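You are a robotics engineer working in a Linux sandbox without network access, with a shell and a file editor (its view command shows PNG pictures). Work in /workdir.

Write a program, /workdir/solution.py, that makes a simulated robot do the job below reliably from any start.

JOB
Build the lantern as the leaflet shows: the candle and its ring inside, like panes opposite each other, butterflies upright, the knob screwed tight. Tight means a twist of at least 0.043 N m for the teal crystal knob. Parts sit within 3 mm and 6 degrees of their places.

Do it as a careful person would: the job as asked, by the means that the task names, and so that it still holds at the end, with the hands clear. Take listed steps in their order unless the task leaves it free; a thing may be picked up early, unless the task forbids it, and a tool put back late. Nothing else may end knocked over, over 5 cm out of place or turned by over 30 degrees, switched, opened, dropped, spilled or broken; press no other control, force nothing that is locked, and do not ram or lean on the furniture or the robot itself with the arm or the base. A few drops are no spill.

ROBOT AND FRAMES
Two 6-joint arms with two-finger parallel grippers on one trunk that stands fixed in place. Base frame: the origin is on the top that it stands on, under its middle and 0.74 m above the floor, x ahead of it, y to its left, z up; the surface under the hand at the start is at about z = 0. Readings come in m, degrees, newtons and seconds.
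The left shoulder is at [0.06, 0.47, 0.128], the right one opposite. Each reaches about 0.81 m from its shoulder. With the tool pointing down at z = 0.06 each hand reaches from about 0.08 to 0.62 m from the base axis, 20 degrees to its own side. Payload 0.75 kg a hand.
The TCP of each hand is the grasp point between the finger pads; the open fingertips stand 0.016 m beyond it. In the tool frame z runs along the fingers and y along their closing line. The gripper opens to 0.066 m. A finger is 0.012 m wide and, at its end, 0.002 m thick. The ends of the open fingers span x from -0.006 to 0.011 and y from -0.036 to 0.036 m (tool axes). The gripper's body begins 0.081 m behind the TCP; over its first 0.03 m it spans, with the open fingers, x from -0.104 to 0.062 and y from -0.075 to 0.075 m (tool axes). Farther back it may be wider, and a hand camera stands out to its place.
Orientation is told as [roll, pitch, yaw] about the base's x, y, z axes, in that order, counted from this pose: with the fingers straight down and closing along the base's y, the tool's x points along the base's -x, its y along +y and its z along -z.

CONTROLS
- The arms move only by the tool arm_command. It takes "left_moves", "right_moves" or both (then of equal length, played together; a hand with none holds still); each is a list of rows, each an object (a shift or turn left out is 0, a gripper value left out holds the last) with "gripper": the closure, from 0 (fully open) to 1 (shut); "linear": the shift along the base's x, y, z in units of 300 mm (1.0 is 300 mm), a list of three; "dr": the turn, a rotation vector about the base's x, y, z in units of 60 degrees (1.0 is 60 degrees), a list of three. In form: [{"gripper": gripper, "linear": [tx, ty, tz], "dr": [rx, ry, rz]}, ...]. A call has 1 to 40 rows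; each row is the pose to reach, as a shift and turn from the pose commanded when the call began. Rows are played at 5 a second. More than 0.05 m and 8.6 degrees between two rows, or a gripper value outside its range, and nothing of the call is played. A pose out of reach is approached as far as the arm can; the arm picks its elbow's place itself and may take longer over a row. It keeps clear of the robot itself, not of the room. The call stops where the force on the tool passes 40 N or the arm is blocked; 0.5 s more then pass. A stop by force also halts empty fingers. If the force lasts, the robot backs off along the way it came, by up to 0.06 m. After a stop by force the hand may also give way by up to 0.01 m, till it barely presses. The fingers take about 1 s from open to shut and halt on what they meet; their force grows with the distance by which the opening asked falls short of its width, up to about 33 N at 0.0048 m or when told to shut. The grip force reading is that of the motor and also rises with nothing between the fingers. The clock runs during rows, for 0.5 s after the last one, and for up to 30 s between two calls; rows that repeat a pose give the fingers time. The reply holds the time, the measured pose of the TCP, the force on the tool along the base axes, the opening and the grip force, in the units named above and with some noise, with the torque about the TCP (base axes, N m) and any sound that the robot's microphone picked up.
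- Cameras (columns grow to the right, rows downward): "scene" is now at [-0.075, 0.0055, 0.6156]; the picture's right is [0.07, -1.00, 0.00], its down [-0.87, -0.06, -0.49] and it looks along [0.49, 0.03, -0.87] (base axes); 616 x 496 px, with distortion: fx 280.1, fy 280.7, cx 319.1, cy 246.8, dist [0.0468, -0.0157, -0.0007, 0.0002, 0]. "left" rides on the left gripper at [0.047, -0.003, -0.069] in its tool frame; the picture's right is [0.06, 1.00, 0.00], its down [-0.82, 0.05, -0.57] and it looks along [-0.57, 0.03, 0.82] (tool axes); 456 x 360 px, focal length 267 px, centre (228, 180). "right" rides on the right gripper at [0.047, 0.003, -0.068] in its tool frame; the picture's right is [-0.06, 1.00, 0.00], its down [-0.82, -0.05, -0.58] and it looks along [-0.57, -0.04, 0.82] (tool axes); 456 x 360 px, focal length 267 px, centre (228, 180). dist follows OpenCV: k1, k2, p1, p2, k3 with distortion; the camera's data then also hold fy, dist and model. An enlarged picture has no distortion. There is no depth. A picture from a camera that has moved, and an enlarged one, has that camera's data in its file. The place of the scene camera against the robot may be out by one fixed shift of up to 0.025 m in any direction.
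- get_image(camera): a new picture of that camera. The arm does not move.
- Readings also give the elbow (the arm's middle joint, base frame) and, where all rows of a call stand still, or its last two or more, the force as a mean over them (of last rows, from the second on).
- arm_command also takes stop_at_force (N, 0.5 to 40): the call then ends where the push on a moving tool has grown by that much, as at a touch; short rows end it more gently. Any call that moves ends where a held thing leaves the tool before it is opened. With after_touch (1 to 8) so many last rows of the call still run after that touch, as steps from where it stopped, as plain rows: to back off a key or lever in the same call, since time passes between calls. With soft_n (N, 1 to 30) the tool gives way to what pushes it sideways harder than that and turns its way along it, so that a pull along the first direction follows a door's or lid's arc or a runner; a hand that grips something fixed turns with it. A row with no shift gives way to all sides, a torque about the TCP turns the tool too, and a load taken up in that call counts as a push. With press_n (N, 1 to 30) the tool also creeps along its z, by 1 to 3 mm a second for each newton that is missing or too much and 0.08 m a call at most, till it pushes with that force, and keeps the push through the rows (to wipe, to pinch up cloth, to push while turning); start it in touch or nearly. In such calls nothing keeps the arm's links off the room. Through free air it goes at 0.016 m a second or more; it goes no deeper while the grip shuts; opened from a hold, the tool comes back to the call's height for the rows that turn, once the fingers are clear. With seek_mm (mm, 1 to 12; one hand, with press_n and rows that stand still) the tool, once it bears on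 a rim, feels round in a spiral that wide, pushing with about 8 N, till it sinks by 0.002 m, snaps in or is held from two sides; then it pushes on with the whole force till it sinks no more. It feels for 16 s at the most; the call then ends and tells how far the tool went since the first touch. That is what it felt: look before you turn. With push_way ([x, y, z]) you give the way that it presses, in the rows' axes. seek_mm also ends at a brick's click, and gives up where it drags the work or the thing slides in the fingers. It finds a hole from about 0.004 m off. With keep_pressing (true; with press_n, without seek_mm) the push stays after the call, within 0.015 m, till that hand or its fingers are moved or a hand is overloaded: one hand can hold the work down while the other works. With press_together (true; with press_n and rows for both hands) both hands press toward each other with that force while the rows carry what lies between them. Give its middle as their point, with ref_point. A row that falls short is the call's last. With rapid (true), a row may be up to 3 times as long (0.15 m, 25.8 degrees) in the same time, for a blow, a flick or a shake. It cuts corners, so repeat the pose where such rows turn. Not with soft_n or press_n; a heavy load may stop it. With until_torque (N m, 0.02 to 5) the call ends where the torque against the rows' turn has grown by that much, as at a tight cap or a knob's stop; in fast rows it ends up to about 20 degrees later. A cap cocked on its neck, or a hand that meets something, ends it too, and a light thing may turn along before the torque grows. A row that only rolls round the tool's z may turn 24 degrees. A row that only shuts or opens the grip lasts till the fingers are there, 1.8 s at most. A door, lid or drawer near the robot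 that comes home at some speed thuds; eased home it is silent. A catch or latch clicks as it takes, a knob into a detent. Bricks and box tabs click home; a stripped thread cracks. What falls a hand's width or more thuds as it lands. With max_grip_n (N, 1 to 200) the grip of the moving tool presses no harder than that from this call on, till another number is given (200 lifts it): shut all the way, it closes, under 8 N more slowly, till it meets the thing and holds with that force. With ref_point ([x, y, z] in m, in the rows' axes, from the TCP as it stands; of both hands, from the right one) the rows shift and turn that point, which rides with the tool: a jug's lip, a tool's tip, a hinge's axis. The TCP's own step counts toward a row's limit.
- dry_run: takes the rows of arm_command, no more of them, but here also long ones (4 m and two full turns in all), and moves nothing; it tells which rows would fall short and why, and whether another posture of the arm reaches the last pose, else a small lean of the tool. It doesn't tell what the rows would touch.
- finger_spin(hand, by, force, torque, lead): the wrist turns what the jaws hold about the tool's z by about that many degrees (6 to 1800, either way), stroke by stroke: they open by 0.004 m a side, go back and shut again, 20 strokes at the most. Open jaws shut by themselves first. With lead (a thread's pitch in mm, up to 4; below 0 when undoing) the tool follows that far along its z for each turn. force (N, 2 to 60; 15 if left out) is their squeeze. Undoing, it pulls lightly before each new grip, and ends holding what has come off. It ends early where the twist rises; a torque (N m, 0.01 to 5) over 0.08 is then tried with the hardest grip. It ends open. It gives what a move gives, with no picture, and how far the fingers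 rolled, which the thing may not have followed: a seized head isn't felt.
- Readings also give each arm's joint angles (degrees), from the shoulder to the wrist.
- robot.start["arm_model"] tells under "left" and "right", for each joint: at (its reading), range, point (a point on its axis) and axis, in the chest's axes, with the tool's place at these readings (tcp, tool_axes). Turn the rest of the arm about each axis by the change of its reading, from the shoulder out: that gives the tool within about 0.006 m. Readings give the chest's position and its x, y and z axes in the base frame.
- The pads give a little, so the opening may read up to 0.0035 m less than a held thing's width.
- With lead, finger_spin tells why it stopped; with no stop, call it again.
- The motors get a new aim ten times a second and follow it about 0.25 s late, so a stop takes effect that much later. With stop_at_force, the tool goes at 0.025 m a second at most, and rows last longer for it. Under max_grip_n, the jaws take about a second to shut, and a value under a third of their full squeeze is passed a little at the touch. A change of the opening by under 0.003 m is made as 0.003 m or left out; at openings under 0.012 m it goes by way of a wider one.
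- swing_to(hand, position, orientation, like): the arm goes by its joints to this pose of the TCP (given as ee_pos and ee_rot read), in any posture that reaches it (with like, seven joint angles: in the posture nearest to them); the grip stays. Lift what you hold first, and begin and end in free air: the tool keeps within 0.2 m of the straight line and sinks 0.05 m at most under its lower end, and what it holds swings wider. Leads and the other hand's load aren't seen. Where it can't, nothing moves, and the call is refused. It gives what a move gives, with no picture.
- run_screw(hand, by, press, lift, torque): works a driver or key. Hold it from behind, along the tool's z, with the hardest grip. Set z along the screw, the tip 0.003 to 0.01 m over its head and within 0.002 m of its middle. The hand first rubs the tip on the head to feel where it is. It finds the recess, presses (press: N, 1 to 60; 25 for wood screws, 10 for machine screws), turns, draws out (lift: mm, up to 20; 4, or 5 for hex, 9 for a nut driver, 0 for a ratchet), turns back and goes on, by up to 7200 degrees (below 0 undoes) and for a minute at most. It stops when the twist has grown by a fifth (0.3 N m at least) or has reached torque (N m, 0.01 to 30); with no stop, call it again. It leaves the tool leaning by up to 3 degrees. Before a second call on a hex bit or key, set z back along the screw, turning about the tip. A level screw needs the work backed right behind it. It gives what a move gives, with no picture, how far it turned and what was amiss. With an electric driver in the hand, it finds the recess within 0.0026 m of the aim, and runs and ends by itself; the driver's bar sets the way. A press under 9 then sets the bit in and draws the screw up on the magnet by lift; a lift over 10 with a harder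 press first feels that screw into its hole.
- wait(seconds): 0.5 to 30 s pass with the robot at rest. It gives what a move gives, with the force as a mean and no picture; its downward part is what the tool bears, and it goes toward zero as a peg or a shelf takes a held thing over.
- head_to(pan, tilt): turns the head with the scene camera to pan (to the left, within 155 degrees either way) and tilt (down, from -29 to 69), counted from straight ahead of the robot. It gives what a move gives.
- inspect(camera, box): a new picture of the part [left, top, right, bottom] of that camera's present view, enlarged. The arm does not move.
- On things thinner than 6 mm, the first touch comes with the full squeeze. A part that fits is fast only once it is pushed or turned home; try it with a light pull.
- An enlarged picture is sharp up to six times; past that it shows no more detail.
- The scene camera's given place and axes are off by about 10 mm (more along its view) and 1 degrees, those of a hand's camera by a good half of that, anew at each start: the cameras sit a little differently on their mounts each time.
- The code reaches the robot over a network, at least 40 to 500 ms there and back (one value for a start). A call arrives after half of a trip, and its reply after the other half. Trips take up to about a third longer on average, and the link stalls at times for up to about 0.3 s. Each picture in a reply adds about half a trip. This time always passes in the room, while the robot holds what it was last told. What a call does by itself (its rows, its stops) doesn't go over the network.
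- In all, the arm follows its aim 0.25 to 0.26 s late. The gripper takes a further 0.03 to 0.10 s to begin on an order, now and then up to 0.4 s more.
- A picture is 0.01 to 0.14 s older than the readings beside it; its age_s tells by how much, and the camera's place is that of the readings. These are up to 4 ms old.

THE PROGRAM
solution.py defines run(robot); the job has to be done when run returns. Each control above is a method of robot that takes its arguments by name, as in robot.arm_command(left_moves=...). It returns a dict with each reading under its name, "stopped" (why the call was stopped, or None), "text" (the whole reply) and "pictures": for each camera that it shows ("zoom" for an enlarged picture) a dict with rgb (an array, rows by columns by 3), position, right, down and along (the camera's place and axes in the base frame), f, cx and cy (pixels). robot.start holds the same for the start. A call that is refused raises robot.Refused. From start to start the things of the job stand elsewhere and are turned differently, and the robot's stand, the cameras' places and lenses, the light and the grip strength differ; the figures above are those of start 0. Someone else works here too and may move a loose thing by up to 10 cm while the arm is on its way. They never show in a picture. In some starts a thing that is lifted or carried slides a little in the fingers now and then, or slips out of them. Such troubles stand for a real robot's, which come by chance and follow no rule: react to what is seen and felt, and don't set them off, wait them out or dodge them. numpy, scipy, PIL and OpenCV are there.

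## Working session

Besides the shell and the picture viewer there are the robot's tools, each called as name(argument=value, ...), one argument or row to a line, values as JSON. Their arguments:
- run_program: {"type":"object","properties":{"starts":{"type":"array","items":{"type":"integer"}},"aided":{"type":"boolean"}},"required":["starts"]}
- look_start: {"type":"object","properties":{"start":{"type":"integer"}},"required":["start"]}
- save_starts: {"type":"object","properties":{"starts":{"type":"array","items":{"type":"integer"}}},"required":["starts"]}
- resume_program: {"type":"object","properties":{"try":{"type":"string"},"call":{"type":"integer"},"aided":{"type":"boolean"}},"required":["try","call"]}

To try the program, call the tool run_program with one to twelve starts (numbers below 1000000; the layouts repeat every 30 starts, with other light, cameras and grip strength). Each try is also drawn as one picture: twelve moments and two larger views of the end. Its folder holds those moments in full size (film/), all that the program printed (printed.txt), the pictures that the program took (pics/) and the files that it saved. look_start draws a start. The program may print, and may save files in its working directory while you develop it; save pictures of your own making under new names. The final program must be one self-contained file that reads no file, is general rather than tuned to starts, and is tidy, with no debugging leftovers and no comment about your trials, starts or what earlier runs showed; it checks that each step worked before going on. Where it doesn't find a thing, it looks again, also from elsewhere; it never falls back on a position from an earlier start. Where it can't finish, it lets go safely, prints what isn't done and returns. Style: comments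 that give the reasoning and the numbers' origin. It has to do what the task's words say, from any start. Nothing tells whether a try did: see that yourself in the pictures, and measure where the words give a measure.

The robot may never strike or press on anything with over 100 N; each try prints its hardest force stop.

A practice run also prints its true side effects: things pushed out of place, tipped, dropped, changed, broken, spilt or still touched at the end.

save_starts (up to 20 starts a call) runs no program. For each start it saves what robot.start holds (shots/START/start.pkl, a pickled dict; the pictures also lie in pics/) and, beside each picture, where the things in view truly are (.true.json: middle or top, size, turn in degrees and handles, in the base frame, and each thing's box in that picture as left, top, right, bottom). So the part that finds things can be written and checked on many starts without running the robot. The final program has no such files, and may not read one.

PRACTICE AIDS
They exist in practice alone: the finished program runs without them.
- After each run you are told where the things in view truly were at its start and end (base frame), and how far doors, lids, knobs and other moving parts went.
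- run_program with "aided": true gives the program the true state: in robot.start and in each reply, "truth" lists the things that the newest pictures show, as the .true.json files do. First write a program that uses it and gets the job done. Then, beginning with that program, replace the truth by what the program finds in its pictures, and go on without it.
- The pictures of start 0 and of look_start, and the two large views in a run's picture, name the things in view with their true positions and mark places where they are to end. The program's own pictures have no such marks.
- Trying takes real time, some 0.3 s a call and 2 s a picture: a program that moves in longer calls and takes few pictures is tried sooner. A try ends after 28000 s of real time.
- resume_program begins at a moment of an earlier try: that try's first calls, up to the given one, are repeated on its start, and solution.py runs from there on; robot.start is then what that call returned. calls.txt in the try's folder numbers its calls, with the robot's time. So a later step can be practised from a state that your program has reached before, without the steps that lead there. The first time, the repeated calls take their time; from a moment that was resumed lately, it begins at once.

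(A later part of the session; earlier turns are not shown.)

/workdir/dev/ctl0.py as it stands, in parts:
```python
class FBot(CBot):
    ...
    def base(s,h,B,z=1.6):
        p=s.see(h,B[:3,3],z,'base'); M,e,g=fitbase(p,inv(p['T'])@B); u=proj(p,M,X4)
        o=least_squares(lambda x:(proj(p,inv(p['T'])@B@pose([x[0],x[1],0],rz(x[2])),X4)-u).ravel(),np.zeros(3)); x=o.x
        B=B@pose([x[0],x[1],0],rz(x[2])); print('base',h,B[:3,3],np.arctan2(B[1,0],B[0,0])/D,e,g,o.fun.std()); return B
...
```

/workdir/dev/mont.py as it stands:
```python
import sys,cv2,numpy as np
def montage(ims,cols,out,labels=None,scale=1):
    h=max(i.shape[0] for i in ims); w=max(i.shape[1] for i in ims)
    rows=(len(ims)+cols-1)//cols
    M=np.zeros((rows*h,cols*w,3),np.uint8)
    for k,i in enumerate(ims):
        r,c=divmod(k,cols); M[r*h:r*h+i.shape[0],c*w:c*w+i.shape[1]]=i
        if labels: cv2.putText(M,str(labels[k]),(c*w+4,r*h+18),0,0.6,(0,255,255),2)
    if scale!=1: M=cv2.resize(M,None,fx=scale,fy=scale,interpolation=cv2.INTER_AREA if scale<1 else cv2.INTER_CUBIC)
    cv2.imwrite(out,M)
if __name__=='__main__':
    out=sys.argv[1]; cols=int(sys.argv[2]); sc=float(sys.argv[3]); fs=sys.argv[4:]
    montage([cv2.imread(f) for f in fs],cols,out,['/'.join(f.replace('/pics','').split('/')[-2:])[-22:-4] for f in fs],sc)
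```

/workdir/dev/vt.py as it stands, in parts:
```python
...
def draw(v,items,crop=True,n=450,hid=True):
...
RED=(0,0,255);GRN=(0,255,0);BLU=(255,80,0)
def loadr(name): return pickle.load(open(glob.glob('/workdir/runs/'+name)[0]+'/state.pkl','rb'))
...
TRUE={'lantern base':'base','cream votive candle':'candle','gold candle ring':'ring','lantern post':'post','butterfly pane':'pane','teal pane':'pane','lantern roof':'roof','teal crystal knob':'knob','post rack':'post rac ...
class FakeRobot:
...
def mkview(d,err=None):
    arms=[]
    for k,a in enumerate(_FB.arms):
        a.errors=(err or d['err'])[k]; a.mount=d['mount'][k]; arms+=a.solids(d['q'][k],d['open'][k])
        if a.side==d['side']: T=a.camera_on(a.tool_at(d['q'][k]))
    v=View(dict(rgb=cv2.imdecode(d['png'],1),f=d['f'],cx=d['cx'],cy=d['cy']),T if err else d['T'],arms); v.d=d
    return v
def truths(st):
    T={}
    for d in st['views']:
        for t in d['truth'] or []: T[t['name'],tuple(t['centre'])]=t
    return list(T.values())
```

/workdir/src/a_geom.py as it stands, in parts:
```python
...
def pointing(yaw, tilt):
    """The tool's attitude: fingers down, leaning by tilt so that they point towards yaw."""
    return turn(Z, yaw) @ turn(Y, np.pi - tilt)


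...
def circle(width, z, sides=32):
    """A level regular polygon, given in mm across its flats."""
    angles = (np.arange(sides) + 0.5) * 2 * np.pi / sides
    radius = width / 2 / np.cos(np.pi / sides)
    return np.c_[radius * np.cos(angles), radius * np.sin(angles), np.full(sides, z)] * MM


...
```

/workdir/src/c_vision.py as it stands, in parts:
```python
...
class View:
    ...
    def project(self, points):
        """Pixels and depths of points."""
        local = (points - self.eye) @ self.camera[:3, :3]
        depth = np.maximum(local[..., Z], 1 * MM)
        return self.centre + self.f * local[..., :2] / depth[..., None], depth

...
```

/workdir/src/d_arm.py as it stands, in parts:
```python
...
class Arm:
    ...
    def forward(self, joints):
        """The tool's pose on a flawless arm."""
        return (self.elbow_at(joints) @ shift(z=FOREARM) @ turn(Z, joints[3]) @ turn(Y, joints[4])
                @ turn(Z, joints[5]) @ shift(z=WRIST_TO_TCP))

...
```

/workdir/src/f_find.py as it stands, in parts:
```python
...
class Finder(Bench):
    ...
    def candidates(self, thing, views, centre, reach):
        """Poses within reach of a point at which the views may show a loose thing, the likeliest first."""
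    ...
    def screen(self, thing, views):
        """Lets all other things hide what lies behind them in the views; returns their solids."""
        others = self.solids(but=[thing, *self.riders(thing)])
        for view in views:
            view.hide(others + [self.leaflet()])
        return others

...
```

```bash
cd /workdir && for r in 35 36 40 43; do echo == $r; sed 's/array//g; s/np.float64//g; s/  */ /g' runs/029_start$r/log.txt | cut -c1-230; done
```

```text
== 35
 5 8 11 base [ 0.35 -0.02 0.01]
 40 91 65 adjust [0.42 0.7 0.55 0.42 0.87 0.49 0.44 0.57 0.27 0.22 0.19 0.23 0.2 0.48] 1.2s
 40 91 65 cal [347.09 -34.88 21. ] 46.98132215137377
 64 124 107 find_board (([273.66, -34.75, 0. ]), (-0.467446482877787), [('teal pane', 394), ('teal pane', 346), ('butterfly pane', 298), ('butterfly pane', 250)]) 21.0s
 64 124 127 candidates ('roof', [15, 16], [(([294.83, 236.31, 33.86]), 0.69), (([ 488.41, -131.37, 32.7 ]), 0.5), (([ 488.4 , -152.92, 32.92]), 0.5), (([ 489.87, -155.35, 51.18]), 0.43)]) 20.2s
 68 143 139 candidates ('roof', [27, 28], [(([296.12, 236.35, 33.13]), 0.92)]) 1.8s
 68 143 139 confirm ('roof', True, (([296.14, 236.36, 33.15]), (0.09837636040944632))) 32.0s
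 68 143 224 candidates ('candle', [15, 16], [(([ 466.52, -130.41, 29.19]), 0.73), (([ 467.99, -119.87, 26.96]), 0.7), (([ 467.72, -140.88, 26.96]), 0.77), (([463.55, -18.67, 19.04]), 0.65)]) 85.4s
 72 178 240 candidates ('candle', [29, 30], [(([ 455.54, -141.41, 18.89]), 0.49)]) 1.3s
 78 192 249 candidates ('candle', [31, 32], []) 1.1s
 82 202 256 candidates ('candle', [33, 34], [(([ 450.49, -159.84, 18.73]), 0.43)]) 1.3s
 82 202 256 confirm ('candle', False, False) 117.6s
 82 202 259 candidates ('ring', [15, 16], [(([ 119.8 , -189.72, 14.82]), 0.88), (([466.42, -13.49, 2.85]), 0.56), (([ 122.53, -193.24, 14.1 ]), 0.54), (([ 467.3 , -119.46, 14. ]), 0.56)]) 2.3s
 87 215 266 candidates ('ring', [35, 36], [(([ 122.76, -189.7 , 14.47]), 0.64)]) 0.2s
 87 215 266 confirm ('ring', True, (([ 122.77, -189.58, 14.66]), (0.04663730110731369))) 9.9s
 87 215 270 candidates ('knob', [15, 16], [(([ 224.14, -377.95, 12.37]), 0.6), (([ 224.2 , -377.85, 13.37]), 0.6), (([ 224.52, -377.88, 13.4 ]), 0.57)]) 4.2s
 91 226 277 candidates ('knob', [37, 38], [(([ 223.32, -377.7 , 13.33]), 0.56)]) 0.8s
 91 226 277 confirm ('knob', True, (([ 223.31, -377.72, 13.35]), (85.0986231723314))) 10.6s
 91 226 277 TROUBLE not seen: candle
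 118 273 334 candidates ('candle', [39, 40], [(([146.82, 94.95, 44.98]), 0.69), (([ 461.09, -183.5 , 27.14]), 0.62), (([ 467.22, -130.56, 26.97]), 0.62), (([ 466.23, -141.5 , 21.63]), 0.5)]) 29.2s
 122 310 351 candidates ('candle', [51, 52], [(([147.22, 96.47, 43.98]), 0.68)]) 0.6s
 122 310 351 confirm ('candle', True, (([147.36, 96.4 , 43.63]), (0.1846951890059021))) 45.5s
 122 310 351 done
== 36
 4 6 10 base [ 0.31 -0.01 0.01]
 39 96 66 adjust [0.43 0.59 0.51 0.36 0.33 0.45 0.56 1.29 0.74 0.25 0.39 0.39 0.51 0.81] 0.7s
 39 96 66 cal [296.36 -17.62 21. ] -6.290968013492709
 65 146 120 find_board (([219.82, -35.97, 0. ]), (-0.13676272753594293), [('teal pane', 293), ('teal pane', 341), ('butterfly pane', 245), ('butterfly pane', 197)]) 21.6s
 65 146 140 candidates ('roof', [15, 16], [(([256.05, 299.11, 31.21]), 0.79), (([256.07, 299.12, 31.17]), 0.78), (([256.05, 299.11, 31.23]), 0.78), (([ 437.88, -101.91, 25.11]), 0.62)]) 19.4s
 69 167 152 candidates ('roof', [27, 28], [(([256. , 299.53, 33.46]), 0.73), (([256.01, 299.62, 33.54]), 0.73)]) 2.3s
 69 167 152 confirm ('roof', True, (([256. , 299.55, 33.56]), (5.482058227944201))) 32.0s
 69 167 214 candidates ('candle', [15, 16], [(([418.46, 54.82, 32.93]), 0.58), (([140.04, 112.26, 44.3 ]), 0.52)]) 61.9s
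 73 193 227 candidates ('candle', [29, 30], []) 1.2s
 77 202 235 candidates ('candle', [31, 32], [(([140.18, 112.55, 46.79]), 0.67)]) 1.3s
 77 202 236 confirm ('candle', True, (([140.19, 112.51, 46.78]), (1.376000686269284))) 83.4s
 77 202 239 candidates ('ring', [15, 16], [(([141.34, -45.59, 14.04]), 0.7), (([416.12, 107.14, 5.99]), 0.57), (([416.16, 216.08, 5.9 ]), 0.61), (([ 416.96, -130.38, 6.01]), 0.53)]) 3.8s
 83 222 252 candidates ('ring', [33, 34], [(([141.25, -44.01, 13.63]), 0.86)]) 0.1s
 83 222 252 confirm ('ring', True, (([141.25, -43.96, 13.5 ]), (0.020592404939936273))) 16.6s
 83 222 256 candidates ('knob', [15, 16], []) 3.5s
 83 222 256 confirm ('knob', False, False) 3.5s
 83 222 256 TROUBLE not seen: knob
 108 272 289 candidates ('knob', [35, 36], [(([ 140.31, -260.99, 23.62]), 0.53), (([ 140.18, -260.92, 21.64]), 0.51), (([ 139. , -260.32, 21.52]), 0.5)]) 3.0s
 112 284 295 candidates ('knob', [47, 48], [(([ 140.4 , -259.93, 21.44]), 0.51), (([ 138.73, -260.1 , 25.12]), 0.55), (([ 145.67, -251.07, 21.67]), 0.43)]) 0.6s
 116 296 302 candidates ('knob', [49, 50], [(([ 138.01, -260.06, 21.79]), 0.87), (([ 146.16, -250.84, 21.92]), 0.63)]) 0.7s
 116 296 303 confirm ('knob', True, (([ 138.03, -260.06, 21.89]), (89.94311025979458))) 16.9s
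 116 296 303 done
== 40
 5 8 9 base [ 0.32 -0.04 0.01]
 39 90 65 adjust [2.33 0.33 0.33 0.23 0.32 0.32 0.41 0.51 0.63 0.59 0.2 0.58 0.44 0.5 ] 0.9s
 39 90 65 cal [304.95 -41.1 21. ] 87.01550248136006
 63 124 99 find_board (([316.84, -37.52, 0. ]), (-0.5194557969467087), [('teal pane', 437), ('teal pane', 389), ('butterfly pane', 341), ('butterfly pane', 293)]) 13.1s
 63 124 119 candidates ('roof', [15, 16], [(([369.97, 274.35, 30.5 ]), 0.76), (([540.51, 117.15, 25. ]), 0.63), (([534.04, 217.1 , 24.23]), 0.56), (([535.76, 190.83, 25.04]), 0.42)]) 19.5s
 67 141 131 candidates ('roof', [27, 28], [(([371.04, 273.81, 32.15]), 0.74), (([370.46, 273.55, 29.01]), 0.7)]) 3.0s
 67 141 131 confirm ('roof', True, (([370.96, 273.8 , 31.87]), (0.4227676919169016))) 31.6s
 67 141 182 candidates ('candle', [15, 16], [(([105.54, 150.22, 20.12]), 0.63), (([105.88, 149.89, 19.06]), 0.63), (([500.01, 156.46, 16.35]), 0.64), (([500.02, 134.12, 16.82]), 0.51)]) 51.1s
 72 169 199 candidates ('candle', [29, 30], [(([106.3 , 150.73, 19.19]), 0.7), (([106.87, 151.04, 20.39]), 0.7), (([127.26, 151.13, 19.06]), 0.53)]) 2.8s
 72 169 199 confirm ('candle', True, (([106.37, 150.79, 19.37]), (89.94967641452169))) 68.8s
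 72 169 207 candidates ('ring', [15, 16], [(([510.96, 63.83, 16.73]), 0.61), (([ 219.46, -217.15, 13.62]), 0.52)]) 8.0s
 76 178 214 candidates ('ring', [31, 32], []) 0.3s
 80 186 221 candidates ('ring', [33, 34], [(([ 218.44, -215.28, 13.53]), 0.72)]) 0.5s
 80 186 221 confirm ('ring', True, (([ 218.41, -215.25, 13.33]), (0.03880634643650315))) 21.5s
 80 186 231 candidates ('knob', [15, 16], []) 10.0s
 80 186 231 confirm ('knob', False, False) 10.0s
 80 186 231 TROUBLE not seen: knob
 107 236 270 candidates ('knob', [35, 36], [(([ 331.25, -318.66, 21.5 ]), 0.4)]) 4.9s
 111 245 276 candidates ('knob', [47, 48], [(([ 330.85, -316.76, 23.47]), 0.78), (([ 338.06, -326.15, 24.39]), 0.56), (([ 338.09, -326.16, 21.47]), 0.53), (([ 329.5 , -318.72, 23.77]), 0.75)]) 0.7s
 111 245 276 confirm ('knob', True, (([ 330.89, -316.74, 23.43]), (88.13145809583867))) 10.9s
 111 245 276 done
== 43
 4 6 11 base [ 0.46 -0.11 0.02]
 40 82 60 adjust [0.85 0.38 0.55 0.34 1.7 0.29 0.36 1.28 0.65 0.28 0.76 1.17 0.26 1.27] 0.8s
 40 82 60 cal [ 461.37 -107.5 21. ] 82.80949026040544
 66 123 107 find_board TROUBLE the face of a pane was not in view
 66 123 107 TROUBLE the face of a pane was not in view
 91 166 162 find_board (([372.33, -79.31, 0. ]), (0.4083223070229951), [('teal pane', 447), ('teal pane', 495), ('butterfly pane', 399), ('butterfly pane', 351)]) 23.8s
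 91 166 188 candidates ('roof', [27, 28], [(([385.99, 251.31, 28.64]), 0.75)]) 25.6s
 95 185 200 candidates ('roof', [39, 40], [(([387.49, 250.83, 31.41]), 0.84), (([387.5 , 250.82, 31.38]), 0.84)]) 2.7s
 95 185 201 confirm ('roof', True, (([387.51, 250.83, 31.39]), (5.392474068899588))) 38.4s
 95 185 250 candidates ('candle', [27, 28], [(([105.24, -17.69, 36.54]), 0.52)]) 49.2s
 99 218 265 candidates ('candle', [41, 42], [(([105.01, -16.75, 36.19]), 0.74)]) 0.7s
 99 218 265 confirm ('candle', True, (([105.01, -16.72, 36.02]), (0.044420335725674734))) 64.1s
 99 218 267 candidates ('ring', [27, 28], [(([ 223.82, -284.71, 13.34]), 0.75), (([377.81, 267.71, 6. ]), 0.48)]) 2.3s
 103 227 273 candidates ('ring', [43, 44], [(([ 223.02, -284.5 , 13.78]), 0.82)]) 0.1s
 103 227 273 confirm ('ring', True, (([ 222.94, -284.53, 13.73]), (0.09585128938809828))) 7.9s
 103 227 276 candidates ('knob', [27, 28], []) 3.7s
 103 227 276 confirm ('knob', False, False) 3.7s
 103 227 276 TROUBLE not seen: knob
 128 267 304 candidates ('knob', [45, 46], [(([ 395.5 , -391.01, 21.11]), 0.66), (([ 395.5 , -391. , 21.08]), 0.65), (([ 395.78, -391.15, 20.09]), 0.64), (([ 389.1 , -401.18, 21.12]), 0.49)]) 3.0s
 132 276 310 candidates ('knob', [57, 58], [(([ 394.29, -391.86, 18.52]), 0.9), (([ 394.37, -391.92, 18.42]), 0.89), (([ 394.33, -391.9 , 18.49]), 0.89), (([ 394.12, -391.64, 19.79]), 0.92)]) 0.7s
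 132 276 310 confirm ('knob', True, (([ 394.29, -391.86, 18.53]), (88.51735018341509))) 9.1s
 132 276 310 done
```

```bash
cd /workdir && cat >> dev/vt.py <<'E'
def mkbench(d,cls=None):
    b=(cls or globals().get('Builder',Finder))(FakeRobot()); b.surveyed=True
    for t,r in zip(b.things,d['things']):
        t.name,t.pose=r[0],r[2]
        if len(r)>3: t.on=None if r[3] is None else b.things[r[3]]; t.lost=r[4]
    for k,a in enumerate(b.arms):
        a.errors=d['err'][k]; a.mount=d['mount'][k]; T=a.forward(d['q'][k]); a.commanded=T
        a.readings[a.side+'_ee_pos']=T[:3,3]; a.readings[a.side+'_ee_rot']=Rotation.from_matrix((T@pointing(0,0))[:3,:3]).as_euler('xyz',degrees=True); a.readings[a.side+'_opening']=d['open'][k]
        if d['load'][k]: a.load=b.things[d['load'][k][0]]; a.in_hand=d['load'][k][1]
    return b
E
python - <<'E'
exec(open('dev/vt.py').read())
ims=[]
for r,ids,n in ((35,(37,38),'knob'),(36,(47,48),'knob'),(36,(49,50),'knob'),(35,(35,36),'ring'),(36,(31,32),'candle'),(40,(27,28),'roof')):
    st=loadr('029_start%d'%r); V=[mkview(st['views'][i]) for i in ids]; b=mkbench(V[0].d); th=getattr(b,n)
    TR={TRUE[t['name']]:t for t in truths(st) if t['name'] in TRUE}
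    c=b.candidates(th,V,np.array(TR[n]['centre']),0)
    ims+=[draw(v,[(th.shape,c[0],RED)],n=340) for v in V]
montage(ims,4,'/tmp/a.png')
E
```

```text
(no output)
```

View /tmp/a.png

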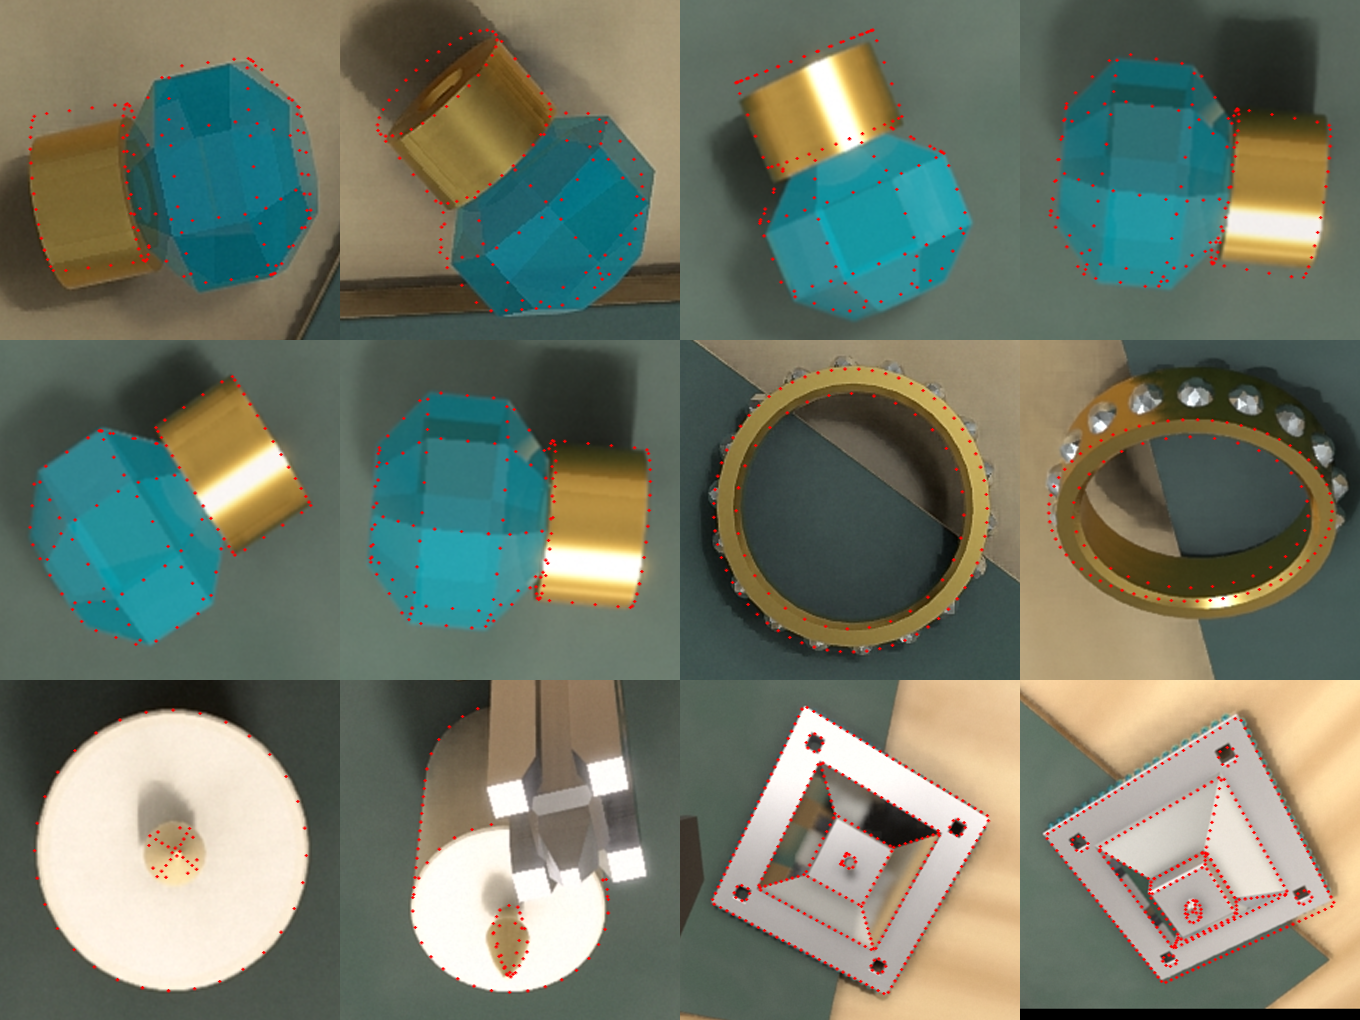

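```bash
cd /workdir && python - <<'E'
exec(open('dev/vt.py').read())
ims=[]
for r,ids in ((36,range(15,27)),(40,range(15,27)),(43,range(27,39))):
    st=loadr('029_start%d'%r); V=[mkview(st['views'][i]) for i in ids]; b=mkbench(st['views'][-1]); th=b.knob
    TR={TRUE[t['name']]:t for t in truths(st) if t['name'] in TRUE}
    c=np.array(TR['knob']['centre'])+b.base.middle-TR['base']['centre']
    b.screen(th,V); row=[]
    for v in V:
        p,d=v.project(c)
        if (p>0).all() and (p<v.size).all():
            im=np.ascontiguousarray(v.rgb[...,::-1]); im[v.free<d-.008,2]=255; cv2.circle(im,tuple(p.astype(int)),22,(0,255,255)); row.append(im)
    ims+=(row+[im*0]*4)[:4]
montage(ims,4,'/tmp/a.png',scale=.75)
E
```

```text
(no output)
```

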